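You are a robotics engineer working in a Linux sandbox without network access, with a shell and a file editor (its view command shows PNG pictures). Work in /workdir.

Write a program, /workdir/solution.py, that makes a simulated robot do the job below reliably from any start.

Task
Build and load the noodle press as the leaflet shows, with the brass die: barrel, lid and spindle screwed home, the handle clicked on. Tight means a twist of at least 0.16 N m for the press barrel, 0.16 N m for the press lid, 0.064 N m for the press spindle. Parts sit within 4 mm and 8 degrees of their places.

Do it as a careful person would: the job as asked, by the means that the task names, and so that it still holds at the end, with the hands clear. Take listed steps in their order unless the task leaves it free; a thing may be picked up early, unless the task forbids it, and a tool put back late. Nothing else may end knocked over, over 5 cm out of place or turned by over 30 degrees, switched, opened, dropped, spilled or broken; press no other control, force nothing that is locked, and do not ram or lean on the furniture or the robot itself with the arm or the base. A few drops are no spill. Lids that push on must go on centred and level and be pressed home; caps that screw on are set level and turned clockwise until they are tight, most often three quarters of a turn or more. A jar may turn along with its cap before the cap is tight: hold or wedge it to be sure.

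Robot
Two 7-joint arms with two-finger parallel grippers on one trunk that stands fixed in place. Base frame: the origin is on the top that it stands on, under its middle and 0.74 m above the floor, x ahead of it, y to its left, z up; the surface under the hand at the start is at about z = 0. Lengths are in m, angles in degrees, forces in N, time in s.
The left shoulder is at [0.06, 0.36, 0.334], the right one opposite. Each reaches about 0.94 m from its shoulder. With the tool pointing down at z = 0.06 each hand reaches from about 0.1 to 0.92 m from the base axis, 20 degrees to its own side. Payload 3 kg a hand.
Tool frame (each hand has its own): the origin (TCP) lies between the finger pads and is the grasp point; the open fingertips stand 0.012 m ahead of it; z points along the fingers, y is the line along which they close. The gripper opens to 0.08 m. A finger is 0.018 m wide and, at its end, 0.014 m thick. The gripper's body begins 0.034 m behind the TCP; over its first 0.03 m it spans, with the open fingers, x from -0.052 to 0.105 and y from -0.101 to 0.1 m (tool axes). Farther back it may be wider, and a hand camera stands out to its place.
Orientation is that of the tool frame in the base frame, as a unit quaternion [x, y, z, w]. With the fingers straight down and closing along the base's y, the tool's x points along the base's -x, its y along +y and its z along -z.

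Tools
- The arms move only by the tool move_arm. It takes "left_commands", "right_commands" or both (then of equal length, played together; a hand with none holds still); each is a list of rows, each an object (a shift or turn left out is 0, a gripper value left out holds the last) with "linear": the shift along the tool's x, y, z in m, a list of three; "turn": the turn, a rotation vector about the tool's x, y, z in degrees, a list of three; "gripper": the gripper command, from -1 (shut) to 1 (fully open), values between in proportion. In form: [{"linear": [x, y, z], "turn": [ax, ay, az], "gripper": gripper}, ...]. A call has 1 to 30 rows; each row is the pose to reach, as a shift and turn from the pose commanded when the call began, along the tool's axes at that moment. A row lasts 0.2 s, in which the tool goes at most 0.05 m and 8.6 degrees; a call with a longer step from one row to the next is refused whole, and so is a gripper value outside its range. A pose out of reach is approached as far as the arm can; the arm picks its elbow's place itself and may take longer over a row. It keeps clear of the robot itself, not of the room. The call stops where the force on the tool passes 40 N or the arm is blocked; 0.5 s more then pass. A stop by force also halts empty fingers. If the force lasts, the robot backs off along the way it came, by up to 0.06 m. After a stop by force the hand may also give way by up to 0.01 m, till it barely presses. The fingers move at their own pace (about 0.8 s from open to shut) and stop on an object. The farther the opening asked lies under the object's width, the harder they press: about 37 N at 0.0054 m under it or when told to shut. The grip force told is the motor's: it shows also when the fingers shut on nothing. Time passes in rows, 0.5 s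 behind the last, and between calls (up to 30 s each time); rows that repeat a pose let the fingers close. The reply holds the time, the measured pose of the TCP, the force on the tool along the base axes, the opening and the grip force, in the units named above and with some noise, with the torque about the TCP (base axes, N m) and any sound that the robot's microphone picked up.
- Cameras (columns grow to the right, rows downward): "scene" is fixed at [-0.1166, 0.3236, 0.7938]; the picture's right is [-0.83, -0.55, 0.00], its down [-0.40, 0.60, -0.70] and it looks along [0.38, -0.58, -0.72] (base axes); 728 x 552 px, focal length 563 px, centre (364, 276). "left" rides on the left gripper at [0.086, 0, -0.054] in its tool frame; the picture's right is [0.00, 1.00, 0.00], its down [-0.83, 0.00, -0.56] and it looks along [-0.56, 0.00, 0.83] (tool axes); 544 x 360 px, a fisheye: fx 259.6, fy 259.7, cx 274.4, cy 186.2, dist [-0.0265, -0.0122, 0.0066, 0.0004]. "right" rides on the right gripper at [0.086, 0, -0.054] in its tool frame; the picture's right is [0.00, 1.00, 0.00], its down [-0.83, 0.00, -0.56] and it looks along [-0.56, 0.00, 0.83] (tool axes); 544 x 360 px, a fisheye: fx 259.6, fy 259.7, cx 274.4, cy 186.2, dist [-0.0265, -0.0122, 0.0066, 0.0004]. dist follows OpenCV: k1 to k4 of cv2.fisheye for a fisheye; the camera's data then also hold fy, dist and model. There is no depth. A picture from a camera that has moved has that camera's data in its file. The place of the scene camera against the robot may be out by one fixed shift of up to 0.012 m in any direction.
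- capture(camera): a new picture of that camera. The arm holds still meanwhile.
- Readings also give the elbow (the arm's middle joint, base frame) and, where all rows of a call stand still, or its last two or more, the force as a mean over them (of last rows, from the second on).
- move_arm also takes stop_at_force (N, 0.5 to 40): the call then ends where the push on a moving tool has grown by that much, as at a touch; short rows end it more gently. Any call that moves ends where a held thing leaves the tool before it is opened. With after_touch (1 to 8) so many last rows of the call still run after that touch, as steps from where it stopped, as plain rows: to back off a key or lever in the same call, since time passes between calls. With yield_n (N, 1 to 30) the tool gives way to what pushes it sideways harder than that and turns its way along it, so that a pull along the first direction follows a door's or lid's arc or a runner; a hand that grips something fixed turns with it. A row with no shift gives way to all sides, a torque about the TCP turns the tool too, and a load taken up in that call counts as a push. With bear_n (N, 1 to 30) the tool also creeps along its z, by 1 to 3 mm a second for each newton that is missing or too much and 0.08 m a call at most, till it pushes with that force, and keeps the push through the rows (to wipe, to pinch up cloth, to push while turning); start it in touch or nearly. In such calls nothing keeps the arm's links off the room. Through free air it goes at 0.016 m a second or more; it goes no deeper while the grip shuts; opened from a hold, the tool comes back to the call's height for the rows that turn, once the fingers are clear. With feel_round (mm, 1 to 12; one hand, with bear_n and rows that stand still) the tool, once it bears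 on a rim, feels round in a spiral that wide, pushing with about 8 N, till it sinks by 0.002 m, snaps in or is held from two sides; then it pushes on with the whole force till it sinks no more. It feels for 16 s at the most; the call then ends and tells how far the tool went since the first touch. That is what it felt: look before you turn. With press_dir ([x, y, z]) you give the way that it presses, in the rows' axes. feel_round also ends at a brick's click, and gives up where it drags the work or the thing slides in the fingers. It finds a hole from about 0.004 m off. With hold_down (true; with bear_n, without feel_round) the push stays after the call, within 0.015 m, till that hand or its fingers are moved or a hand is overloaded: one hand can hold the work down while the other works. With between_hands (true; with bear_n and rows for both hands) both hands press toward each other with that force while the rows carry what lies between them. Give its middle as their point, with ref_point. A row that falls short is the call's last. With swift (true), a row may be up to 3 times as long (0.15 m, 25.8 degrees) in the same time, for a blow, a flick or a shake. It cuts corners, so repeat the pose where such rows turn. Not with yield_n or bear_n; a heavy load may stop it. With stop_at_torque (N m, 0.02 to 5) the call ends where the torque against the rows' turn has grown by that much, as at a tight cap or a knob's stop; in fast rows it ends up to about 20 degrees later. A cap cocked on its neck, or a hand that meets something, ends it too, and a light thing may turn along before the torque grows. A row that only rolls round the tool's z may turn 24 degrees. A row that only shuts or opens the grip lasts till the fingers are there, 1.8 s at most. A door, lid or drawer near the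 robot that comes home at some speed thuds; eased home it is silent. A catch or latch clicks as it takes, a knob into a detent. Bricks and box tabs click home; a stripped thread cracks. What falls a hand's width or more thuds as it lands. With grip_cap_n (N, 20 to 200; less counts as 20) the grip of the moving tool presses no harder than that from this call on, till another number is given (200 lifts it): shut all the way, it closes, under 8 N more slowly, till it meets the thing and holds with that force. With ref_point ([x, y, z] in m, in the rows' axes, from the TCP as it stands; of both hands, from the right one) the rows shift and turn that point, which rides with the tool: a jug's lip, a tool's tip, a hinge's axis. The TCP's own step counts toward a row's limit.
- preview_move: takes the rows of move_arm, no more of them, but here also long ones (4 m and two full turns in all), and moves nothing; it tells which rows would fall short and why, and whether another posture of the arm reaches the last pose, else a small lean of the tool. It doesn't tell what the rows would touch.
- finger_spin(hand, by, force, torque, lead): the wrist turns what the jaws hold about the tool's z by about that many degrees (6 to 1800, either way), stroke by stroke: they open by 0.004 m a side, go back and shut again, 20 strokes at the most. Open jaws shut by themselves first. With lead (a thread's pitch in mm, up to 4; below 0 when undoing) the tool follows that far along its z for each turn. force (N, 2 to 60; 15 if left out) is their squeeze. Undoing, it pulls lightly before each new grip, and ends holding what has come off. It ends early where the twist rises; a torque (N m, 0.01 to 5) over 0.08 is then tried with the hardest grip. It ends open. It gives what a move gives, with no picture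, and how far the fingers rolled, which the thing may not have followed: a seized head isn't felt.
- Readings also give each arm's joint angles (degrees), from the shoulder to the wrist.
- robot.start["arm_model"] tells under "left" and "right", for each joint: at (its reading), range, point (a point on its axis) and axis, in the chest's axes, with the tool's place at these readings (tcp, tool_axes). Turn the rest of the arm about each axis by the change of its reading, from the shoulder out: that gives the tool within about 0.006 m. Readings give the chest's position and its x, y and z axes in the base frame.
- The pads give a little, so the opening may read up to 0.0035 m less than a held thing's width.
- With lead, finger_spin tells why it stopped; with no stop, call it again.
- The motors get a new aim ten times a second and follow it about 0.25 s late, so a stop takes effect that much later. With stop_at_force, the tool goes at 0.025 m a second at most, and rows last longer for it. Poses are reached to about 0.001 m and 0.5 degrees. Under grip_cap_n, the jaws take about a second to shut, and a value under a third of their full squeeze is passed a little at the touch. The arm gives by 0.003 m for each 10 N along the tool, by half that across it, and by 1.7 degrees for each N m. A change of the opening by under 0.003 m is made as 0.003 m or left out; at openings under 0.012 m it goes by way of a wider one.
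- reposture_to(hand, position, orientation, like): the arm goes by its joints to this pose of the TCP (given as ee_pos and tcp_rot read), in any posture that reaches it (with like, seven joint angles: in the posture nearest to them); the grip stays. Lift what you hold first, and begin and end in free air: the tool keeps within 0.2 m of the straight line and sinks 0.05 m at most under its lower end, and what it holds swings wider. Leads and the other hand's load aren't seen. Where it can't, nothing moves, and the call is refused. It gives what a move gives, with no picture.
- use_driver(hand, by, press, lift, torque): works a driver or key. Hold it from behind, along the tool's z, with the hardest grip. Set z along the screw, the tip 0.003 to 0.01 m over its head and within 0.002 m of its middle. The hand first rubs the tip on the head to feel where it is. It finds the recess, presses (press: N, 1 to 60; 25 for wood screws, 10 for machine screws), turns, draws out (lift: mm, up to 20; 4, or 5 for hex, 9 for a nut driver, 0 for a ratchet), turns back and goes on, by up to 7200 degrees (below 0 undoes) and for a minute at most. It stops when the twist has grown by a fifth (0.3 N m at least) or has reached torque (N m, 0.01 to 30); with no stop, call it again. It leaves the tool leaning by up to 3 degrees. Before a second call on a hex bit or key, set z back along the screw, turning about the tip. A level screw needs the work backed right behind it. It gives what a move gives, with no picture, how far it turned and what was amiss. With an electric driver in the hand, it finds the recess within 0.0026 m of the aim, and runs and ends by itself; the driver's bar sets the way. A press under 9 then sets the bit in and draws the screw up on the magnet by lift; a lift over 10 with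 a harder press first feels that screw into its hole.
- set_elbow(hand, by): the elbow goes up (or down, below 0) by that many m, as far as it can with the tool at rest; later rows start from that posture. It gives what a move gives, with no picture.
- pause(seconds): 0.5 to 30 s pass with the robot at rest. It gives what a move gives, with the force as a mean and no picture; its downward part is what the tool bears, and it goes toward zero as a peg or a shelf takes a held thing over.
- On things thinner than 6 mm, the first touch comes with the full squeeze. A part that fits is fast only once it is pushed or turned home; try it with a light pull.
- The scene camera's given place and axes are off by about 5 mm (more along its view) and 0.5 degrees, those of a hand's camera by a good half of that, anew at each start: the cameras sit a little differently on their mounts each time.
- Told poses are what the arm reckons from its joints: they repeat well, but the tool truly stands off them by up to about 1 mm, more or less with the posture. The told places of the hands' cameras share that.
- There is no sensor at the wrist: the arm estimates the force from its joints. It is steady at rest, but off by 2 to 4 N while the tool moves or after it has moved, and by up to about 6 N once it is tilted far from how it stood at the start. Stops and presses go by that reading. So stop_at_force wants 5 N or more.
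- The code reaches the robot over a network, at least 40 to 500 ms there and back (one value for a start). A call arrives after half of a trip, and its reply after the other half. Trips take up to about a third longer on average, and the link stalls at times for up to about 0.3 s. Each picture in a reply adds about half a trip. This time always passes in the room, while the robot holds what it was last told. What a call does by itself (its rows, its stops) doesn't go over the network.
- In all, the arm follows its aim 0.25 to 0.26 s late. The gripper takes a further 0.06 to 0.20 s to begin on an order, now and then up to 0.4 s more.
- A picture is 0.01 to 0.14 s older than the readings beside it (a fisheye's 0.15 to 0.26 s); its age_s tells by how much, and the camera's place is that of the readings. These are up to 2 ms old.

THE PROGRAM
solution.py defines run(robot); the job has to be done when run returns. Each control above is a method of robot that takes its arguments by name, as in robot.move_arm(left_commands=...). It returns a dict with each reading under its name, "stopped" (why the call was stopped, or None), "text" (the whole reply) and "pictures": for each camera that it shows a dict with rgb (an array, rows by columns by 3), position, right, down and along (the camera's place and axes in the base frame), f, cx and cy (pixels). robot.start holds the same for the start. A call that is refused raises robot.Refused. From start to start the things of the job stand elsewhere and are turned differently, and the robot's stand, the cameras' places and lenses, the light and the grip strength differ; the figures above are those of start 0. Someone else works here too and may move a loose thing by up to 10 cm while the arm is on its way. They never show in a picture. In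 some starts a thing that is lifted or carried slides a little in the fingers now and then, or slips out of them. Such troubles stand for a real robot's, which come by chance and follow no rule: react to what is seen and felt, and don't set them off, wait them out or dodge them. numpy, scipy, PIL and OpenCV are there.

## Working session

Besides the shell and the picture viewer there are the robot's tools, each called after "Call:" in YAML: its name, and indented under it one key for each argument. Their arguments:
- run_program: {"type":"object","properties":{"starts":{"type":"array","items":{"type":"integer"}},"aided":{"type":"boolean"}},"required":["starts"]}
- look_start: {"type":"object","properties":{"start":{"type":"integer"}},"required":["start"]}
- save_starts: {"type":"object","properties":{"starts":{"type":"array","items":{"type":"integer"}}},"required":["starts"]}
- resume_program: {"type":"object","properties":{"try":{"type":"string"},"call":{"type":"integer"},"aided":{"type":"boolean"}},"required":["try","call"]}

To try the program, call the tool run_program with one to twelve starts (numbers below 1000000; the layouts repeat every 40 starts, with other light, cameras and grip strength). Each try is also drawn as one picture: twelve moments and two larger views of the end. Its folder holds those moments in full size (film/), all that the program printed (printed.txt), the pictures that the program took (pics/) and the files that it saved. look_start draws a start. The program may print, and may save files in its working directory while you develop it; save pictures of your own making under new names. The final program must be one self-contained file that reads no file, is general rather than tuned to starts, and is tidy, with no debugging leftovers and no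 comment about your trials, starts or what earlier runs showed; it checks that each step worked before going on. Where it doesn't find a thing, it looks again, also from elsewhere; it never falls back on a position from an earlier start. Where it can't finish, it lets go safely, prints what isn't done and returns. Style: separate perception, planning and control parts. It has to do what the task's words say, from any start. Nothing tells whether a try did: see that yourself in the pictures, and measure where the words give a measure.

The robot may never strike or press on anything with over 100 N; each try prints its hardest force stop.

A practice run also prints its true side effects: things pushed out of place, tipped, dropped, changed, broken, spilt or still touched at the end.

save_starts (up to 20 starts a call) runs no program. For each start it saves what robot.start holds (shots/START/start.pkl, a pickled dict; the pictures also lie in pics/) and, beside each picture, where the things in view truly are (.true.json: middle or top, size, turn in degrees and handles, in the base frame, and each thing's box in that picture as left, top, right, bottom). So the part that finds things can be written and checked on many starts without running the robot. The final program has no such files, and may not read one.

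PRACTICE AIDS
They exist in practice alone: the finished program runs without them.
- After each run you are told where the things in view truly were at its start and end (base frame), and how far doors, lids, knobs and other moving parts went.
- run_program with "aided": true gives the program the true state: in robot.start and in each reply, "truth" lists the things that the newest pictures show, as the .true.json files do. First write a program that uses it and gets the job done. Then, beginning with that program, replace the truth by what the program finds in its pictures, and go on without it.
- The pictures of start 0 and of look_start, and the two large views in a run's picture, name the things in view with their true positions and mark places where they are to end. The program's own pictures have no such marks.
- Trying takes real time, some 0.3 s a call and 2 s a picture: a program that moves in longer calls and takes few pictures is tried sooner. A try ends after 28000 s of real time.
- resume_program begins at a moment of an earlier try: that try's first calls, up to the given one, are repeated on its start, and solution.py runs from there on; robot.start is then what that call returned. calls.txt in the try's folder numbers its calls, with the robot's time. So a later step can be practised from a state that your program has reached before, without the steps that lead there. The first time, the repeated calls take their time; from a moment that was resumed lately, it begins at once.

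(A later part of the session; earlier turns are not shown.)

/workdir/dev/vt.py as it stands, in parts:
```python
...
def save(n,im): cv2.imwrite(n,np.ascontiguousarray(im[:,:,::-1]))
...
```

Call:
run_program:
  starts: [312,313,314,315,316,317,318,319,320,321,322,323]

```text
start 312: the program ran to its end; ended at 847 s after 370 calls; force stops 0; side effects: none; picture: runs/094_start312/film.png
truly, at the start (base frame, m): brass vermicelli die middle [0.408, 0.222, 0.007], turned 20.0 degrees; rice dough roll middle [0.39, 0.431, 0.034], turned 94.0 degrees; press piston middle [0.194, 0.058, 0.012], turned -31.0 degrees; press barrel middle [0.221, 0.253, 0.027], turned -12.0 degrees; press lid middle [0.4, 0.098, 0.019], turned -159.0 degrees; press spindle middle [0.399, -0.014, 0.056], turned -62.0 degrees; press handle middle [0.221, -0.21, 0.012], turned 22.0 degrees; dough saucer middle [0.39, 0.431, 0.007], turned 94.0 degrees; steel ribbon die middle [0.26, 0.38, 0.007], turned -90.0 degrees; leaflet middle [0.676, 0.172, 0.133], turned -89.0 degrees; gas knob middle [0.475, 0.63, 0.014], turned -135.0 degrees; inner cap middle [0.39, 0.635, 0.007], turned -90.0 degrees; spindle block middle [0.399, -0.014, 0.015], turned 118.0 degrees
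truly, at the end (base frame, m): press barrel middle [0.31, 0.14, 0.108], turned -30.0 degrees; press lid middle [0.31, 0.14, 0.162], turned 156.0 degrees; press spindle middle [0.31, 0.14, 0.217], turned 45.0 degrees; press handle middle [0.31, 0.14, 0.264], turned 90.0 degrees
Trying again, as the fingers did not get hold of the dough.
The press is built and loaded.

start 313: the program ran to its end; ended at 913 s after 374 calls; force stops 1, the hardest at 40 N; side effects: none; picture: runs/094_start313/film.png
truly, at the start (base frame, m): brass vermicelli die middle [0.465, 0.077, 0.007], turned 81.0 degrees; rice dough roll middle [0.4, 0.285, 0.034], turned 81.0 degrees; press piston middle [0.24, 0.045, 0.012], turned 3.0 degrees; press barrel middle [0.245, -0.062, 0.027], turned 54.0 degrees; press lid middle [0.457, -0.222, 0.019], turned -169.0 degrees; press spindle middle [0.406, -0.12, 0.056], turned -59.0 degrees; press handle middle [0.256, -0.498, 0.012], turned 10.0 degrees; leaflet middle [0.636, -0.084, 0.133], turned -84.0 degrees; spindle block middle [0.406, -0.12, 0.015], turned 121.0 degrees; dough saucer middle [0.4, 0.285, 0.007], turned 81.0 degrees
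truly, at the end (base frame, m): press barrel middle [0.31, -0.06, 0.108], turned 61.0 degrees; press lid middle [0.31, -0.06, 0.162], turned -169.0 degrees; press spindle middle [0.31, -0.06, 0.217], turned 124.0 degrees; press handle middle [0.31, -0.06, 0.264], turned 90.0 degrees
Trying again, as the fingers did not get hold of the die.
The press is built and loaded.

start 314: the program ran to its end; ended at 895 s after 311 calls; force stops 0; side effects: none; picture: runs/094_start314/film.png
truly, at the start (base frame, m): brass vermicelli die middle [0.129, 0.0, 0.007], turned -9.0 degrees; rice dough roll middle [0.426, 0.37, 0.034], turned 96.0 degrees; press piston middle [0.47, 0.148, 0.012], turned -106.0 degrees; press barrel middle [0.431, 0.244, 0.027], turned -159.0 degrees; press lid middle [0.221, -0.131, 0.019], turned -12.0 degrees; press spindle middle [0.42, -0.007, 0.056], turned -74.0 degrees; press handle middle [0.414, -0.153, 0.012], turned -152.0 degrees; leaflet middle [0.637, 0.145, 0.133], turned -97.0 degrees; spindle block middle [0.42, -0.007, 0.015], turned 106.0 degrees; dough saucer middle [0.426, 0.37, 0.007], turned 96.0 degrees
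truly, at the end (base frame, m): press piston middle [0.31, 0.14, 0.153], turned 0.0 degrees; press barrel middle [0.31, 0.14, 0.108], turned 0.0 degrees; press lid middle [0.31, 0.14, 0.162], turned 18.0 degrees; press spindle middle [0.31, 0.14, 0.217], turned 46.0 degrees; press handle middle [0.31, 0.14, 0.264], turned -90.0 degrees
The press is built and loaded.

start 315: the program ran to its end; ended at 810 s after 320 calls; force stops 0; side effects: none; picture: runs/094_start315/film.png
truly, at the start (base frame, m): brass vermicelli die middle [0.172, 0.069, 0.007], turned -179.0 degrees; rice dough roll middle [0.403, 0.146, 0.034], turned 110.0 degrees; press piston middle [0.325, -0.238, 0.012], turned -41.0 degrees; press barrel middle [0.185, -0.12, 0.027], turned 116.0 degrees; press lid middle [0.445, -0.239, 0.019], turned 142.0 degrees; press spindle middle [0.401, -0.343, 0.056], turned -68.0 degrees; press handle middle [0.348, -0.484, 0.012], turned 126.0 degrees; leaflet middle [0.618, -0.085, 0.133], turned -93.0 degrees; spindle block middle [0.401, -0.343, 0.015], turned 112.0 degrees; dough saucer middle [0.403, 0.146, 0.007], turned 110.0 degrees
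truly, at the end (base frame, m): press barrel middle [0.31, -0.16, 0.108], turned -30.0 degrees; press lid middle [0.31, -0.16, 0.162], turned 22.0 degrees; press spindle middle [0.31, -0.16, 0.217], turned 0.0 degrees; press handle middle [0.31, -0.16, 0.264], turned -90.0 degrees
The press is built and loaded.

start 316: the program ran to its end; ended at 848 s after 338 calls; force stops 0; side effects: none; picture: runs/094_start316/film.png
truly, at the start (base frame, m): brass vermicelli die middle [0.344, 0.291, 0.007], turned 154.0 degrees; rice dough roll middle [0.336, 0.429, 0.034], turned 107.0 degrees; press barrel middle [0.416, 0.062, 0.027], turned -95.0 degrees; press lid middle [0.436, -0.103, 0.019], turned 18.0 degrees; press spindle middle [0.332, -0.097, 0.056], turned -86.0 degrees; press handle middle [0.331, -0.283, 0.012], turned -157.0 degrees; leaflet middle [0.599, 0.055, 0.133], turned -93.0 degrees; spindle block middle [0.332, -0.097, 0.015], turned 94.0 degrees; dough saucer middle [0.336, 0.429, 0.007], turned 107.0 degrees; steel ribbon die middle [0.21, 0.33, 0.007], turned -90.0 degrees
truly, at the end (base frame, m): press lid middle [0.26, 0.09, 0.162], turned 92.0 degrees; press spindle middle [0.26, 0.09, 0.217], turned 44.0 degrees; press handle middle [0.26, 0.09, 0.264], turned -90.0 degrees
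The press is built and loaded.

start 317: the program ran to its end; ended at 803 s after 338 calls; force stops 0; side effects: none; picture: runs/094_start317/film.png
truly, at the start (base frame, m): brass vermicelli die middle [0.225, 0.072, 0.007], turned -167.0 degrees; rice dough roll middle [0.367, 0.36, 0.034], turned 84.0 degrees; press piston middle [0.437, -0.238, 0.012], turned 107.0 degrees; press barrel middle [0.367, 0.235, 0.027], turned 130.0 degrees; press lid middle [0.26, -0.159, 0.019], turned -2.0 degrees; press spindle middle [0.384, -0.018, 0.056], turned -62.0 degrees; press handle middle [0.443, 0.092, 0.012], turned 157.0 degrees; leaflet middle [0.665, 0.082, 0.133], turned -90.0 degrees; spindle block middle [0.384, -0.018, 0.015], turned 118.0 degrees
truly, at the end (base frame, m): press piston middle [0.31, 0.14, 0.153], turned 152.0 degrees; press barrel middle [0.31, 0.14, 0.108], turned -45.0 degrees; press lid middle [0.31, 0.14, 0.162], turned 26.0 degrees; press spindle middle [0.31, 0.14, 0.217], turned -3.0 degrees; press handle middle [0.31, 0.14, 0.264], turned -90.0 degrees
Trying again, as the dough slipped out of the fingers.
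The press is built and loaded.

start 318: the program ran to its end; ended at 858 s after 333 calls; force stops 0; side effects: none; picture: runs/094_start318/film.png
truly, at the start (base frame, m): brass vermicelli die middle [0.379, 0.108, 0.007], turned 129.0 degrees; rice dough roll middle [0.415, 0.276, 0.034], turned 109.0 degrees; press piston middle [0.274, -0.167, 0.012], turned 76.0 degrees; press barrel middle [0.192, 0.079, 0.027], turned -50.0 degrees; press spindle middle [0.44, 0.009, 0.056], turned -74.0 degrees; press handle middle [0.446, -0.156, 0.012], turned -69.0 degrees; leaflet middle [0.652, 0.162, 0.133], turned -91.0 degrees; spindle block middle [0.44, 0.009, 0.015], turned 106.0 degrees; dough saucer middle [0.415, 0.276, 0.007], turned 109.0 degrees
truly, at the end (base frame, m): press barrel middle [0.31, 0.04, 0.108], turned 75.0 degrees; press lid middle [0.31, 0.04, 0.162], turned -110.0 degrees; press spindle middle [0.31, 0.04, 0.217], turned -30.0 degrees; press handle middle [0.31, 0.04, 0.264], turned -90.0 degrees
The press is built and loaded.

start 319: the program ran to its end; ended at 790 s after 329 calls; force stops 0; side effects: none; picture: runs/094_start319/film.png
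truly, at the start (base frame, m): brass vermicelli die middle [0.393, 0.216, 0.007], turned -84.0 degrees; rice dough roll middle [0.392, 0.432, 0.034], turned 68.0 degrees; press piston middle [0.393, 0.064, 0.012], turned -9.0 degrees; press barrel middle [0.47, 0.308, 0.027], turned -179.0 degrees; press lid middle [0.18, -0.043, 0.019], turned 113.0 degrees; press spindle middle [0.383, -0.043, 0.056], turned -83.0 degrees; press handle middle [0.502, -0.252, 0.012], turned -102.0 degrees; leaflet middle [0.659, 0.196, 0.133], turned -92.0 degrees; spindle block middle [0.383, -0.042, 0.015], turned 97.0 degrees; dough saucer middle [0.392, 0.432, 0.007], turned 68.0 degrees; steel ribbon die middle [0.26, 0.38, 0.007], turned -90.0 degrees
truly, at the end (base frame, m): rice dough roll middle [0.308, 0.139, 0.111], turned 8.0 degrees; press piston middle [0.31, 0.14, 0.153], turned -39.0 degrees; press barrel middle [0.31, 0.14, 0.108], turned -45.0 degrees; press lid middle [0.31, 0.14, 0.162], turned 96.0 degrees; press spindle middle [0.31, 0.14, 0.217], turned -14.0 degrees; press handle middle [0.31, 0.14, 0.264], turned -90.0 degrees
The press is built and loaded.

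start 320: the program ran to its end; ended at 828 s after 331 calls; force stops 0; side effects: none; picture: runs/094_start320/film.png
truly, at the start (base frame, m): brass vermicelli die middle [0.134, 0.054, 0.007], turned -128.0 degrees; rice dough roll middle [0.38, 0.066, 0.034], turned 111.0 degrees; press piston middle [0.14, -0.108, 0.012], turned 167.0 degrees; press barrel middle [0.367, -0.062, 0.027], turned 86.0 degrees; press lid middle [0.225, -0.331, 0.019], turned 156.0 degrees; press spindle middle [0.353, -0.299, 0.056], turned -58.0 degrees; press handle middle [0.439, -0.402, 0.012], turned 172.0 degrees; leaflet middle [0.583, -0.124, 0.133], turned -91.0 degrees; dough saucer middle [0.38, 0.066, 0.007], turned 111.0 degrees; spindle block middle [0.353, -0.299, 0.015], turned 122.0 degrees
truly, at the end (base frame, m): press barrel middle [0.31, -0.16, 0.108], turned 30.0 degrees; press lid middle [0.31, -0.16, 0.162], turned -88.0 degrees; press spindle middle [0.31, -0.16, 0.217], turned -59.0 degrees; press handle middle [0.31, -0.16, 0.264], turned -90.0 degrees
The press is built and loaded.

start 321: the program ran to its end; ended at 899 s after 340 calls; force stops 0; side effects: none; picture: runs/094_start321/film.png
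truly, at the start (base frame, m): brass vermicelli die middle [0.235, -0.04, 0.007], turned 38.0 degrees; rice dough roll middle [0.373, 0.429, 0.034], turned 103.0 degrees; press piston middle [0.448, -0.112, 0.012], turned -172.0 degrees; press barrel middle [0.345, 0.285, 0.027], turned -50.0 degrees; press lid middle [0.471, 0.045, 0.019], turned 99.0 degrees; press spindle middle [0.347, 0.014, 0.056], turned -95.0 degrees; press handle middle [0.265, -0.148, 0.012], turned 149.0 degrees; leaflet middle [0.641, 0.078, 0.133], turned -92.0 degrees; spindle block middle [0.347, 0.014, 0.015], turned 85.0 degrees; dough saucer middle [0.373, 0.429, 0.007], turned 103.0 degrees; steel ribbon die middle [0.26, 0.38, 0.007], turned -90.0 degrees
truly, at the end (base frame, m): press barrel middle [0.31, 0.14, 0.108], turned 15.0 degrees; press lid middle [0.31, 0.14, 0.162], turned 51.0 degrees; press spindle middle [0.31, 0.14, 0.217], turned -17.0 degrees; press handle middle [0.31, 0.14, 0.264], turned 89.0 degrees
The press is built and loaded.

start 322: the program ran to its end; ended at 805 s after 324 calls; force stops 0; side effects: none; picture: runs/094_start322/film.png
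truly, at the start (base frame, m): brass vermicelli die middle [0.143, 0.004, 0.007], turned 14.0 degrees; rice dough roll middle [0.385, 0.087, 0.034], turned 114.0 degrees; press piston middle [0.414, -0.145, 0.012], turned 98.0 degrees; press barrel middle [0.406, -0.041, 0.027], turned -6.0 degrees; press lid middle [0.229, -0.487, 0.019], turned -57.0 degrees; press spindle middle [0.273, -0.292, 0.056], turned -99.0 degrees; press handle middle [0.43, -0.586, 0.012], turned 145.0 degrees; leaflet middle [0.593, -0.138, 0.133], turned -96.0 degrees; spindle block middle [0.273, -0.292, 0.015], turned 81.0 degrees; dough saucer middle [0.385, 0.087, 0.007], turned 114.0 degrees
truly, at the end (base frame, m): press barrel middle [0.26, -0.16, 0.108], turned 126.0 degrees; press lid middle [0.26, -0.16, 0.162], turned 33.0 degrees; press spindle middle [0.26, -0.16, 0.217], turned 0.0 degrees; press handle middle [0.26, -0.16, 0.264], turned -91.0 degrees
The press is built and loaded.

start 323: the program ran to its end; ended at 860 s after 352 calls; force stops 0; side effects: none; picture: runs/094_start323/film.png
truly, at the start (base frame, m): brass vermicelli die middle [0.555, 0.202, 0.007], turned 120.0 degrees; rice dough roll middle [0.354, 0.221, 0.034], turned 100.0 degrees; press piston middle [0.391, -0.322, 0.012], turned 59.0 degrees; press barrel middle [0.196, -0.201, 0.027], turned 166.0 degrees; press lid middle [0.344, 0.032, 0.019], turned -91.0 degrees; press spindle middle [0.356, -0.193, 0.056], turned -87.0 degrees; press handle middle [0.228, -0.313, 0.012], turned -16.0 degrees; leaflet middle [0.593, -0.128, 0.133], turned -86.0 degrees; spindle block middle [0.356, -0.193, 0.015], turned 93.0 degrees; dough saucer middle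 [0.354, 0.221, 0.007], turned 100.0 degrees; steel ribbon die middle [0.26, 0.18, 0.007], turned -90.0 degrees
truly, at the end (base frame, m): press barrel middle [0.31, -0.06, 0.108], turned 60.0 degrees; press lid middle [0.31, -0.06, 0.162], turned -62.0 degrees; press spindle middle [0.31, -0.06, 0.217], turned 11.0 degrees; press handle middle [0.31, -0.06, 0.264], turned 90.0 degrees
The press is built and loaded.
```

View /workdir/runs/094_start317/film.png

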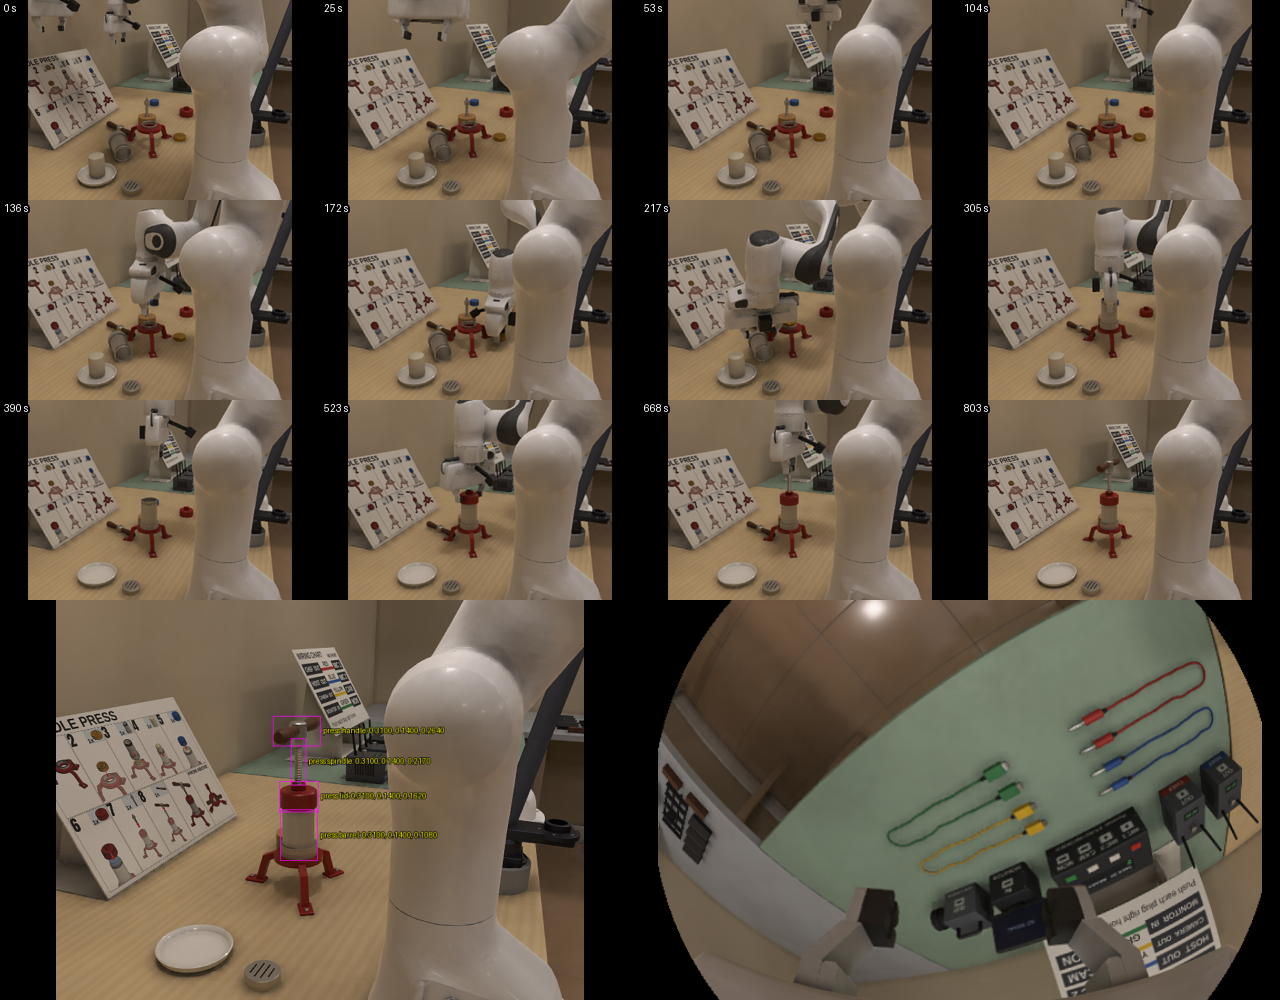

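View /workdir/runs/094_start316/film.png

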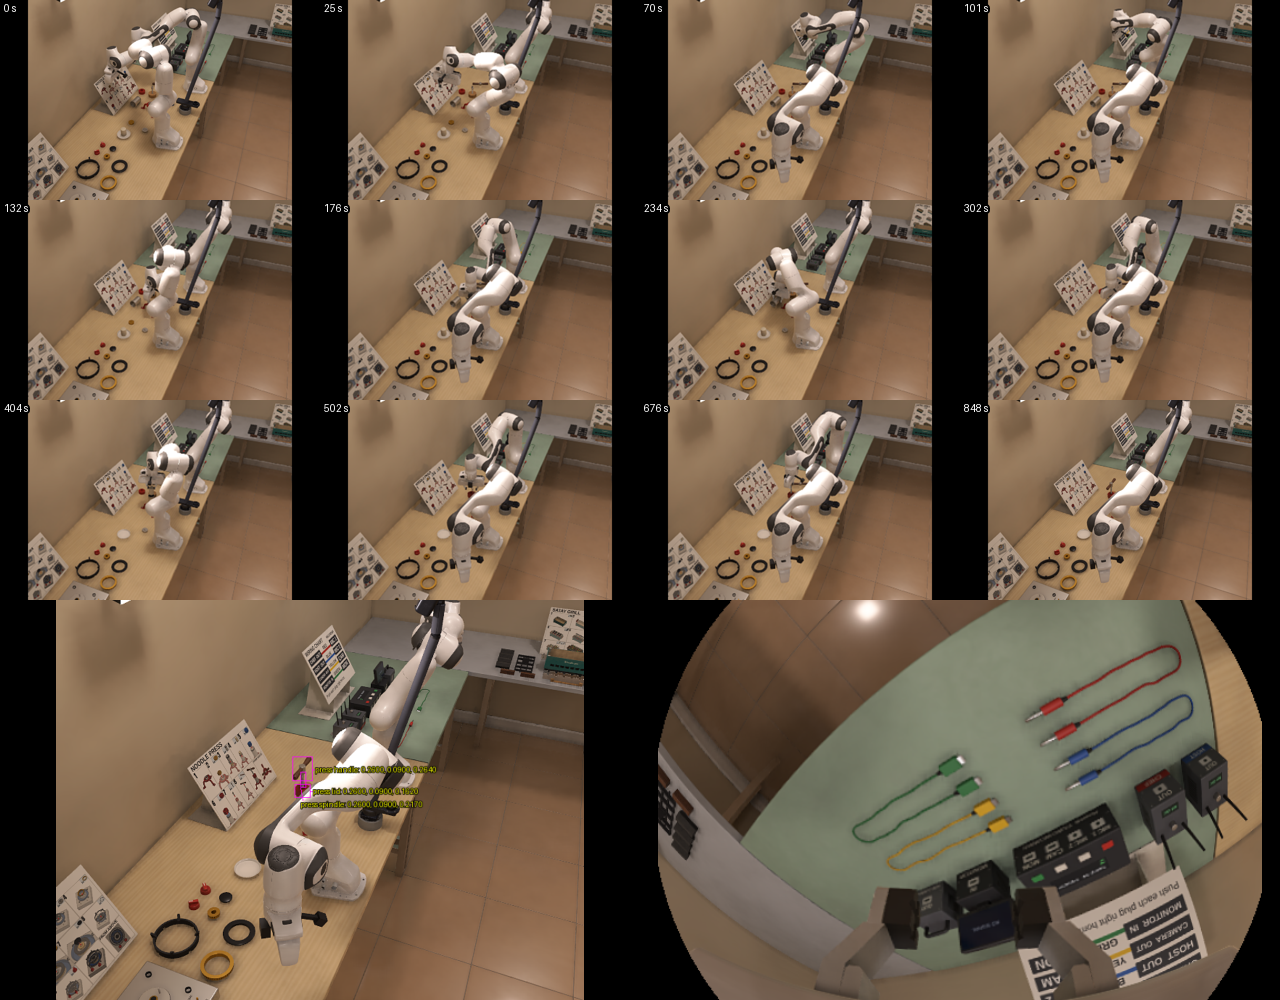

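Call:
run_program:
  starts: [324,325,326,327,328,329,330,331,332,333,334,335]

```text
start 324: the program ran to its end; ended at 912 s after 365 calls; force stops 7, the hardest at 40 N; side effects: none; picture: runs/095_start324/film.png
truly, at the start (base frame, m): brass vermicelli die middle [0.483, 0.097, 0.007], turned 103.0 degrees; rice dough roll middle [0.374, 0.306, 0.034], turned 68.0 degrees; press piston middle [0.301, -0.27, 0.012], turned -105.0 degrees; press barrel middle [0.432, -0.093, 0.027], turned 10.0 degrees; press lid middle [0.186, -0.018, 0.019], turned 55.0 degrees; press spindle middle [0.282, -0.142, 0.056], turned -105.0 degrees; press handle middle [0.385, -0.406, 0.012], turned -62.0 degrees; leaflet middle [0.646, -0.098, 0.133], turned -92.0 degrees; spindle block middle [0.282, -0.142, 0.015], turned 75.0 degrees
truly, at the end (base frame, m): press barrel middle [0.31, -0.01, 0.108], turned -45.0 degrees; press lid middle [0.31, -0.01, 0.162], turned 24.0 degrees; press spindle middle [0.31, -0.01, 0.217], turned -45.0 degrees; press handle middle [0.31, -0.01, 0.264], turned -90.0 degrees
Trying again, as the barrel does not get tight.
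The press is built and loaded.

start 325: the program ran to its end; ended at 767 s after 319 calls; force stops 0; side effects: none; picture: runs/095_start325/film.png
truly, at the start (base frame, m): brass vermicelli die middle [0.248, -0.26, 0.007], turned 35.0 degrees; rice dough roll middle [0.355, 0.221, 0.034], turned 95.0 degrees; press piston middle [0.479, -0.155, 0.012], turned 136.0 degrees; press barrel middle [0.476, 0.122, 0.027], turned -55.0 degrees; press lid middle [0.471, 0.005, 0.019], turned 79.0 degrees; press spindle middle [0.374, -0.265, 0.056], turned -126.0 degrees; press handle middle [0.465, -0.402, 0.012], turned 146.0 degrees; leaflet middle [0.648, -0.16, 0.133], turned -91.0 degrees; spindle block middle [0.374, -0.265, 0.015], turned 54.0 degrees
truly, at the end (base frame, m): press barrel middle [0.31, -0.11, 0.108], turned 30.0 degrees; press lid middle [0.31, -0.11, 0.162], turned 19.0 degrees; press spindle middle [0.31, -0.11, 0.217], turned -59.0 degrees; press handle middle [0.31, -0.11, 0.264], turned -90.0 degrees
The press is built and loaded.

start 326: the program ran to its end; ended at 855 s after 324 calls; force stops 0; side effects: none; picture: runs/095_start326/film.png
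truly, at the start (base frame, m): brass vermicelli die middle [0.4, -0.202, 0.007], turned 161.0 degrees; rice dough roll middle [0.364, 0.228, 0.034], turned 86.0 degrees; press piston middle [0.486, -0.2, 0.012], turned -8.0 degrees; press barrel middle [0.458, -0.044, 0.028], turned 22.0 degrees; press lid middle [0.321, -0.398, 0.019], turned -134.0 degrees; press spindle middle [0.404, -0.287, 0.056], turned -97.0 degrees; press handle middle [0.131, -0.142, 0.012], turned -165.0 degrees; leaflet middle [0.63, -0.138, 0.133], turned -90.0 degrees; spindle block middle [0.404, -0.287, 0.015], turned 83.0 degrees; steel ribbon die middle [0.26, 0.13, 0.007], turned -90.0 degrees; dough saucer middle [0.364, 0.228, 0.007], turned 86.0 degrees
truly, at the end (base frame, m): press barrel middle [0.31, -0.11, 0.108], turned -17.0 degrees; press lid middle [0.31, -0.11, 0.162], turned -48.0 degrees; press spindle middle [0.31, -0.11, 0.217], turned 1.0 degrees; press handle middle [0.31, -0.11, 0.264], turned 90.0 degrees
The press is built and loaded.

start 327: the program ran to its end; ended at 910 s after 372 calls; force stops 1, the hardest at 40 N; side effects: none; picture: runs/095_start327/film.png
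truly, at the start (base frame, m): brass vermicelli die middle [0.386, 0.185, 0.007], turned 150.0 degrees; rice dough roll middle [0.433, 0.319, 0.034], turned 101.0 degrees; press piston middle [0.46, -0.082, 0.012], turned 78.0 degrees; press barrel middle [0.421, 0.085, 0.027], turned -123.0 degrees; press lid middle [0.182, 0.016, 0.019], turned -143.0 degrees; press spindle middle [0.364, -0.039, 0.056], turned -94.0 degrees; press handle middle [0.246, -0.138, 0.012], turned -47.0 degrees; leaflet middle [0.653, 0.162, 0.133], turned -88.0 degrees; dough saucer middle [0.433, 0.319, 0.007], turned 101.0 degrees; spindle block middle [0.364, -0.039, 0.015], turned 86.0 degrees
truly, at the end (base frame, m): press barrel middle [0.31, 0.14, 0.108], turned 62.0 degrees; press lid middle [0.31, 0.14, 0.162], turned 157.0 degrees; press spindle middle [0.31, 0.14, 0.217], turned -16.0 degrees; press handle middle [0.31, 0.14, 0.264], turned -91.0 degrees
The press is built and loaded.

start 328: the program ran to its end; ended at 938 s after 405 calls; force stops 0; side effects: none; picture: runs/095_start328/film.png
truly, at the start (base frame, m): brass vermicelli die middle [0.313, -0.268, 0.007], turned -30.0 degrees; rice dough roll middle [0.454, 0.144, 0.034], turned 81.0 degrees; press piston middle [0.453, -0.429, 0.012], turned 105.0 degrees; press barrel middle [0.296, -0.036, 0.03], turned 56.0 degrees; press lid middle [0.222, -0.165, 0.019], turned -20.0 degrees; press spindle middle [0.467, -0.249, 0.056], turned -51.0 degrees; press handle middle [0.199, -0.569, 0.012], turned 32.0 degrees; leaflet middle [0.651, -0.276, 0.133], turned -95.0 degrees; dough saucer middle [0.454, 0.144, 0.007], turned 81.0 degrees; spindle block middle [0.467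, -0.249, 0.015], turned 129.0 degrees
truly, at the end (base frame, m): press barrel middle [0.31, -0.16, 0.108], turned 29.0 degrees; press lid middle [0.31, -0.16, 0.162], turned -81.0 degrees; press spindle middle [0.31, -0.16, 0.217], turned -37.0 degrees
Trying again, as the handle slipped out of the fingers.
The press is built and loaded.

start 329: the program ran to its end; ended at 903 s after 325 calls; force stops 0; side effects: none; picture: runs/095_start329/film.png
truly, at the start (base frame, m): brass vermicelli die middle [0.129, 0.139, 0.007], turned 121.0 degrees; rice dough roll middle [0.363, 0.414, 0.034], turned 71.0 degrees; press piston middle [0.127, -0.156, 0.012], turned -6.0 degrees; press barrel middle [0.467, 0.039, 0.027], turned 120.0 degrees; press lid middle [0.471, 0.217, 0.019], turned 144.0 degrees; press spindle middle [0.351, -0.064, 0.056], turned -108.0 degrees; press handle middle [0.149, -0.008, 0.012], turned -10.0 degrees; leaflet middle [0.651, 0.12, 0.133], turned -84.0 degrees; dough saucer middle [0.363, 0.414, 0.007], turned 71.0 degrees; spindle block middle [0.351, -0.064, 0.015], turned 72.0 degrees; steel ribbon die middle [0.26, 0.38, 0.007], turned -90.0 degrees; gas knob middle [0.475, 0.63, 0.014], turned -135.0 degrees; inner cap middle [0.39, 0.635, 0.007], turned -90.0 degrees
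truly, at the end (base frame, m): press piston middle [0.31, 0.14, 0.153], turned 159.0 degrees; press barrel middle [0.31, 0.14, 0.108], turned -105.0 degrees; press lid middle [0.31, 0.14, 0.162], turned -111.0 degrees; press spindle middle [0.31, 0.14, 0.217], turned 42.0 degrees; press handle middle [0.31, 0.14, 0.264], turned -90.0 degrees
The press is built and loaded.

start 330: the program ran to its end; ended at 858 s after 340 calls; force stops 0; side effects: none; picture: runs/095_start330/film.png
truly, at the start (base frame, m): brass vermicelli die middle [0.473, 0.425, 0.007], turned -100.0 degrees; rice dough roll middle [0.355, 0.369, 0.034], turned 88.0 degrees; press piston middle [0.307, -0.204, 0.012], turned -96.0 degrees; press barrel middle [0.184, 0.151, 0.027], turned -120.0 degrees; press lid middle [0.483, 0.071, 0.019], turned 75.0 degrees; press spindle middle [0.425, -0.042, 0.056], turned -115.0 degrees; press handle middle [0.197, -0.206, 0.012], turned -120.0 degrees; leaflet middle [0.652, 0.169, 0.133], turned -84.0 degrees; dough saucer middle [0.355, 0.369, 0.007], turned 88.0 degrees
truly, at the end (base frame, m): press barrel middle [0.31, 0.14, 0.108], turned 46.0 degrees; press lid middle [0.31, 0.14, 0.162], turned 164.0 degrees; press spindle middle [0.31, 0.14, 0.217], turned -82.0 degrees; press handle middle [0.31, 0.14, 0.264], turned -91.0 degrees
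The press is built and loaded.

start 331: the program ran to its end; ended at 866 s after 324 calls; force stops 0; side effects: none; picture: runs/095_start331/film.png
truly, at the start (base frame, m): brass vermicelli die middle [0.324, -0.09, 0.007], turned 17.0 degrees; rice dough roll middle [0.294, 0.38, 0.034], turned 98.0 degrees; press piston middle [0.175, 0.058, 0.012], turned -28.0 degrees; press barrel middle [0.36, 0.194, 0.027], turned -33.0 degrees; press lid middle [0.125, -0.077, 0.019], turned 109.0 degrees; press spindle middle [0.426, -0.134, 0.056], turned -92.0 degrees; press handle middle [0.116, -0.2, 0.012], turned -162.0 degrees; leaflet middle [0.606, 0.031, 0.133], turned -86.0 degrees; spindle block middle [0.426, -0.134, 0.015], turned 88.0 degrees; steel ribbon die middle [0.26, 0.28, 0.007], turned -90.0 degrees; dough saucer middle [0.294, 0.38, 0.007], turned 98.0 degrees
truly, at the end (base frame, m): press barrel middle [0.31, 0.04, 0.108], turned 30.0 degrees; press lid middle [0.31, 0.04, 0.162], turned -161.0 degrees; press spindle middle [0.31, 0.04, 0.217], turned 14.0 degrees; press handle middle [0.31, 0.04, 0.264], turned -91.0 degrees
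The press is built and loaded.

start 332: the program ran to its end; ended at 963 s after 380 calls; force stops 0; side effects: none; picture: runs/095_start332/film.png
truly, at the start (base frame, m): brass vermicelli die middle [0.111, 0.122, 0.007], turned -94.0 degrees; rice dough roll middle [0.278, 0.477, 0.034], turned 82.0 degrees; press piston middle [0.119, -0.113, 0.012], turned -5.0 degrees; press barrel middle [0.382, 0.227, 0.027], turned -20.0 degrees; press lid middle [0.332, -0.003, 0.019], turned -162.0 degrees; press spindle middle [0.228, -0.061, 0.056], turned -55.0 degrees; press handle middle [0.347, -0.157, 0.012], turned -96.0 degrees; leaflet middle [0.551, 0.188, 0.133], turned -90.0 degrees; spindle block middle [0.228, -0.061, 0.015], turned 125.0 degrees
truly, at the end (base frame, m): press spindle middle [0.21, 0.14, 0.217], turned 119.0 degrees; brass flame ring middle [0.175, 0.89, 0.008], turned -90.0 degrees
Trying again, as the spindle slipped out of the fingers.
The press is built and loaded.

start 333: the program ran to its end; ended at 979 s after 391 calls; force stops 0; side effects: none; picture: runs/095_start333/film.png
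truly, at the start (base frame, m): brass vermicelli die middle [0.286, 0.091, 0.007], turned 99.0 degrees; rice dough roll middle [0.394, 0.238, 0.034], turned 93.0 degrees; press piston middle [0.442, 0.075, 0.012], turned 166.0 degrees; press barrel middle [0.411, -0.114, 0.027], turned 33.0 degrees; press lid middle [0.224, -0.275, 0.019], turned -35.0 degrees; press spindle middle [0.442, -0.246, 0.056], turned -66.0 degrees; press handle middle [0.249, -0.407, 0.012], turned 56.0 degrees; leaflet middle [0.656, -0.12, 0.133], turned -95.0 degrees; spindle block middle [0.442, -0.246, 0.015], turned 114.0 degrees; dough saucer middle [0.394, 0.238, 0.007], turned 93.0 degrees; steel ribbon die middle [0.26, 0.18, 0.007], turned -90.0 degrees
truly, at the end (base frame, m): press barrel middle [0.31, -0.06, 0.108], turned -165.0 degrees; press lid middle [0.31, -0.06, 0.162], turned -23.0 degrees; press spindle middle [0.31, -0.06, 0.217], turned 16.0 degrees; press handle middle [0.31, -0.06, 0.264], turned 90.0 degrees
Trying again, as the piston slipped out of the fingers.
The press is built and loaded.

start 334: the program ran to its end; ended at 1000 s after 426 calls; force stops 0; side effects: none; picture: runs/095_start334/film.png
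truly, at the start (base frame, m): brass vermicelli die middle [0.231, 0.144, 0.007], turned -165.0 degrees; rice dough roll middle [0.393, 0.082, 0.034], turned 100.0 degrees; press piston middle [0.289, -0.523, 0.012], turned -107.0 degrees; press barrel middle [0.147, -0.207, 0.027], turned -88.0 degrees; press lid middle [0.421, -0.428, 0.019], turned 109.0 degrees; press spindle middle [0.319, -0.388, 0.056], turned -113.0 degrees; press handle middle [0.559, -0.545, 0.012], turned 170.0 degrees; leaflet middle [0.615, -0.077, 0.133], turned -98.0 degrees; dough saucer middle [0.393, 0.082, 0.007], turned 100.0 degrees; spindle block middle [0.319, -0.388, 0.015], turned 67.0 degrees; gas knob middle [0.475, 0.28, 0.014], turned -135.0 degrees; steel ribbon die middle [0.26, 0.03, 0.007], turned -90.0 degrees; inner cap middle [0.39, 0.285, 0.007], turned -90.0 degrees
truly, at the end (base frame, m): press lid middle [0.31, -0.21, 0.162], turned 138.0 degrees; press handle middle [0.31, -0.21, 0.264], turned -90.0 degrees
Trying again, as the fingers did not get hold of the dough.
Trying again, as the fingers did not get hold of the dough.
The press is built and loaded.

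start 335: the program ran to its end; ended at 1128 s after 472 calls; force stops 0; side effects: none; picture: runs/095_start335/film.png
truly, at the start (base frame, m): brass vermicelli die middle [0.125, 0.023, 0.007], turned 148.0 degrees; rice dough roll middle [0.453, 0.453, 0.034], turned 83.0 degrees; press piston middle [0.146, 0.159, 0.012], turned 67.0 degrees; press barrel middle [0.347, 0.148, 0.027], turned 46.0 degrees; press lid middle [0.272, -0.209, 0.019], turned -61.0 degrees; press spindle middle [0.342, -0.002, 0.056], turned -94.0 degrees; press handle middle [0.377, -0.173, 0.012], turned 73.0 degrees; leaflet middle [0.566, 0.125, 0.133], turned -89.0 degrees; dough saucer middle [0.453, 0.453, 0.007], turned 83.0 degrees
truly, at the end (base frame, m): press piston middle [0.26, 0.191, 0.153], turned -38.0 degrees; press barrel middle [0.26, 0.19, 0.108], turned 0.0 degrees; press lid middle [0.26, 0.19, 0.162], turned 27.0 degrees; press spindle middle [0.26, 0.19, 0.217], turned -31.0 degrees; press handle middle [0.26, 0.19, 0.264], turned 90.0 degrees; brass flame ring middle [0.225, 0.94, 0.008], turned -90.0 degrees
The press is built and loaded.
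```

```bash
cd /workdir && python3 - <<'E'
from PIL import Image
ims=[]
for s in (328,332,334,324):
    im=Image.open(f'runs/095_start{s}/film.png').convert('RGB')
    ims.append(im.crop((40,600,620,1000)))
W=Image.new('RGB',(1160,800))
for i,im in enumerate(ims): W.paste(im,((i%2)*580,(i//2)*400))
W.save('v/ends.png')
E
sed -n '95,175p' runs/095_start324/calls.txt | awk '{printf "%s:%s:%s ",$1,$2,$4}'; ls runs/095_start328/pics | tail -4
```

```text
95:190.2:move_arm 96:194.4:move_arm 97:196.1:move_arm 98:197.5:move_arm 99:197.7:capture 100:199.4:preview_move 101:205.0:move_arm 102:209.0:reposture_to 103:212.6:reposture_to 104:212.9:preview_move 105:217.9:move_arm 106:218.1:capture 107:219.0:preview_move 108:220.1:move_arm 109:221.7:move_arm 110:223.2:move_arm 111:226.2:move_arm 112:227.7:move_arm 113:229.3:move_arm 114:231.1:move_arm 115:231.4:capture 116:233.3:move_arm 117:233.7:preview_move 118:240.5:move_arm 119:242.0:move_arm 120:242.3:capture 121:244.0:move_arm 122:245.6:move_arm 123:247.1:move_arm 124:251.3:move_arm 125:252.8:move_arm 126:254.8:move_arm 127:255.2:preview_move 128:260.8:move_arm 129:261.1:capture 130:262.4:move_arm 131:263.9:move_arm 132:266.7:move_arm 133:268.2:move_arm 134:269.8:move_arm 135:271.4:move_arm 136:276.5:finger_spin 137:277.7:set_elbow 138:279.6:finger_spin 139:280.4:set_elbow 140:282.6:finger_spin 141:284.0:set_elbow 142:285.8:move_arm 143:287.8:move_arm 144:289.1:move_arm 145:290.9:move_arm 146:291.3:preview_move 147:296.0:move_arm 148:296.3:capture 149:296.7:preview_move 150:302.1:move_arm 151:302.3:capture 152:303.1:preview_move 153:306.0:move_arm 154:306.3:capture 155:307.4:move_arm 156:309.0:move_arm 157:310.5:move_arm 158:312.1:move_arm 159:315.0:move_arm 160:316.6:move_arm 161:318.1:move_arm 162:325.7:finger_spin 163:326.7:set_elbow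 164:355.4:finger_spin 165:356.4:set_elbow 166:395.4:finger_spin 167:396.4:set_elbow 168:397.6:move_arm 169:399.5:move_arm 170:399.8:capture 171:400.8:preview_move 172:405.1:move_arm 173:405.4:capture 174:406.0:preview_move 175:407.2:move_arm 440_right.json
440_right.png
448_right.json
448_right.png
```

View /workdir/v/ends.png

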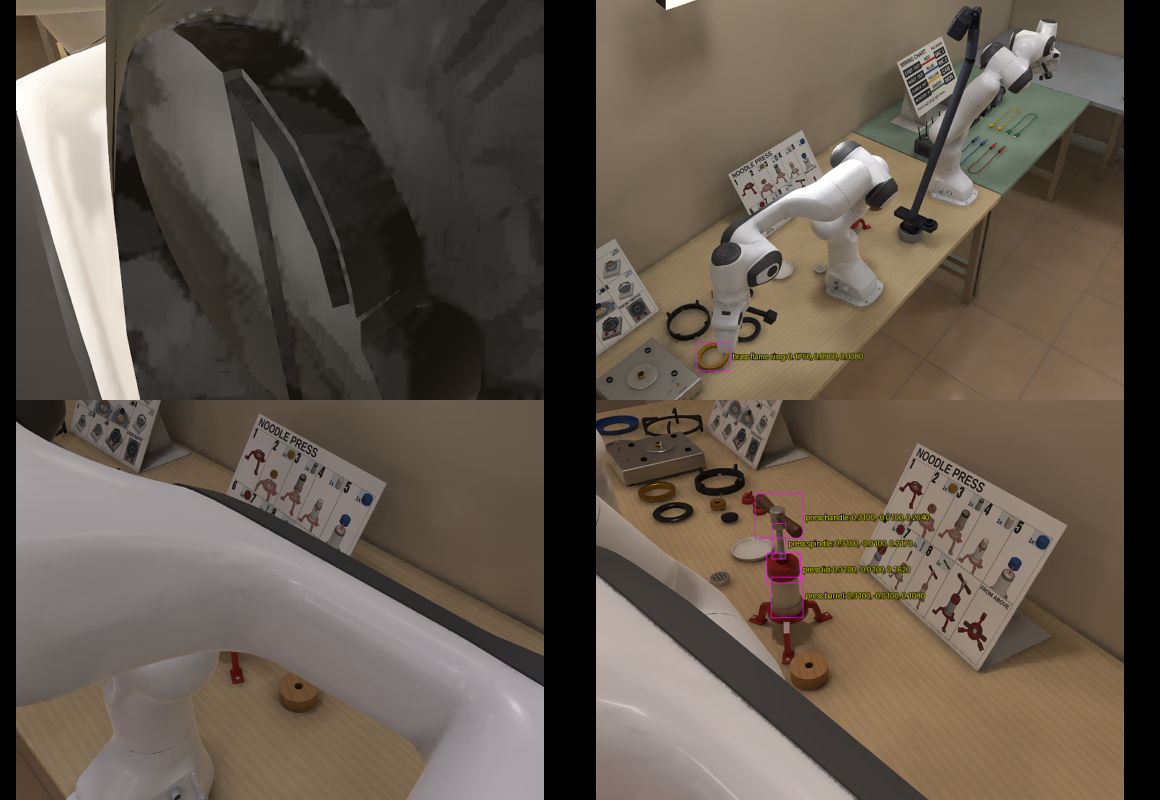

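```bash
cd /workdir && ls runs/095_start328/pics | head -8; cat runs/095_start328/pics/000_scene.json | head -c 600; echo; ls runs/095_start328/film; sed -n '/^class Scene/,/^class /p' src/c_plan.py | head -120
```

```text
000_left.json
000_left.png
000_right.json
000_right.png
000_scene.json
000_scene.png
013_left.json
013_left.png
{"position": [-0.0961, -0.9103, 0.6324], "right": [0.8899, -0.4561, 0.0], "down": [-0.2697, -0.5264, -0.8063], "along": [0.3677, 0.7176, -0.5915], "f": 607.8, "cx": 364.0, "cy": 276.0, "age_s": 0.029}
00_0s.png
01_24s.png
02_76s.png
03_108s.png
04_141s.png
05_178s.png
06_256s.png
07_350s.png
08_443s.png
09_559s.png
10_798s.png
11_938s.png
class Scene:
    """What is known of the table: the robot's own feet, the things of the job, and clutter."""

    WALL = 0.775   # how far ahead the table ends

    def __init__(self, shoulders):
        self.fixed = [drum(0.052, 0, 0.045), Cone((0.012, 0, 0.04), (-0.15, 0, 0.9), 0.036, 0.036),
                      Cone((-0.1, 0, 0.095), (0.072, 0, 0.095), 0.034, 0.034)]
        for x, y, _ in shoulders:
            self.fixed += [drum(0.092, 0, 0.16, at=(x, y)), drum(0.08, 0.16, 0.42, at=(x, y))]
        self.guards = [drum(0.107, 0.05, 0.16, at=(x, y)) for x, y, _ in shoulders]
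        self.things = {}
        self.press = ["stand"]
        self.clutter = None

    def without(self, name):
        scene = copy(self)
        scene.things = {other: pose for other, pose in self.things.items() if other != name}
        return scene

    def on_axis(self, height, yaw=0.0):
        """An upright pose on the press's axis."""
        return frame((*self.things["stand"][:2, 3], height), turn(UP, yaw))

    def over_press(self, pose, within=0.02):
        return distance(pose, self.on_axis(pose[2, 3])) < within

    def mount(self, name, pose):
        """Note that a part now sits on the press, as high and turned as in `pose`."""
        height = PARTS[name].home if name == "dough" else pose[2, 3]
        self.things[name] = self.on_axis(height, heading(pose[:3, 0]))
        self.press.append(name)

    def cones(self, names):
        return [cone for name in names if name in self.things
                for cone in cones_of(name, self.things[name])]

    def clearance(self, points, without=(), guarded=True):
        """For each group of points, the room to the nearest obstacle other than the table.  The
        guards are the berth that the robot gives its own feet."""
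        cones = self.fixed + self.guards * guarded
        cones += self.cones(name for name in self.things if name not in without)
        if self.clutter is None:
            unknown = points[..., 2] - Clutter.TALLEST
        else:
            unknown = self.clutter.clearance(points)
        unknown = np.minimum(unknown, self.WALL - points[..., 0])
        return np.minimum(clearance_from(cones, points), unknown.min(axis=-1))

    def palm_room(self, tools, without=()):
        """At each pose, the room between the hand's broad faces and the things, whose tips and
        rims could slip between any points that stand for the hand."""
        low, high = bounds(tools[:, :3, 3])
        points = np.vstack([apply(pose, surface_of(name)[::2]) for name, pose in self.things.items()
                            if name not in without] or [np.zeros((0, 3))])
        points = points[np.all((points > low - 0.18) & (points < high + 0.18), axis=1)]
        local = apply(np.linalg.inv(tools), points)
        return np.min([np.linalg.norm(np.maximum(np.abs(local - middle) - half, 0), axis=-1)
                       for middle, half in PALM], axis=(0, 2), initial=0.2)


@dataclass(frozen=True)
class Part:
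```

```bash
cd /workdir && python3 - <<'E'
from PIL import Image
import glob
W=Image.new('RGB',(544*2,360*2))
for i,s in enumerate((328,332,334)):
    f=sorted(glob.glob(f'runs/095_start{s}/pics/*.png'))[-1]
    W.paste(Image.open(f).convert('RGB'),((i%2)*544,(i//2)*360)); print(f)
f=sorted(glob.glob('runs/095_start328/film/*'))[0]
W.paste(Image.open(f).convert('RGB').resize((475,360)),(544,360))
W.save('v/ends.png')
E
```

```text
runs/095_start328/pics/448_right.png
runs/095_start332/pics/424_right.png
runs/095_start334/pics/471_left.png
```

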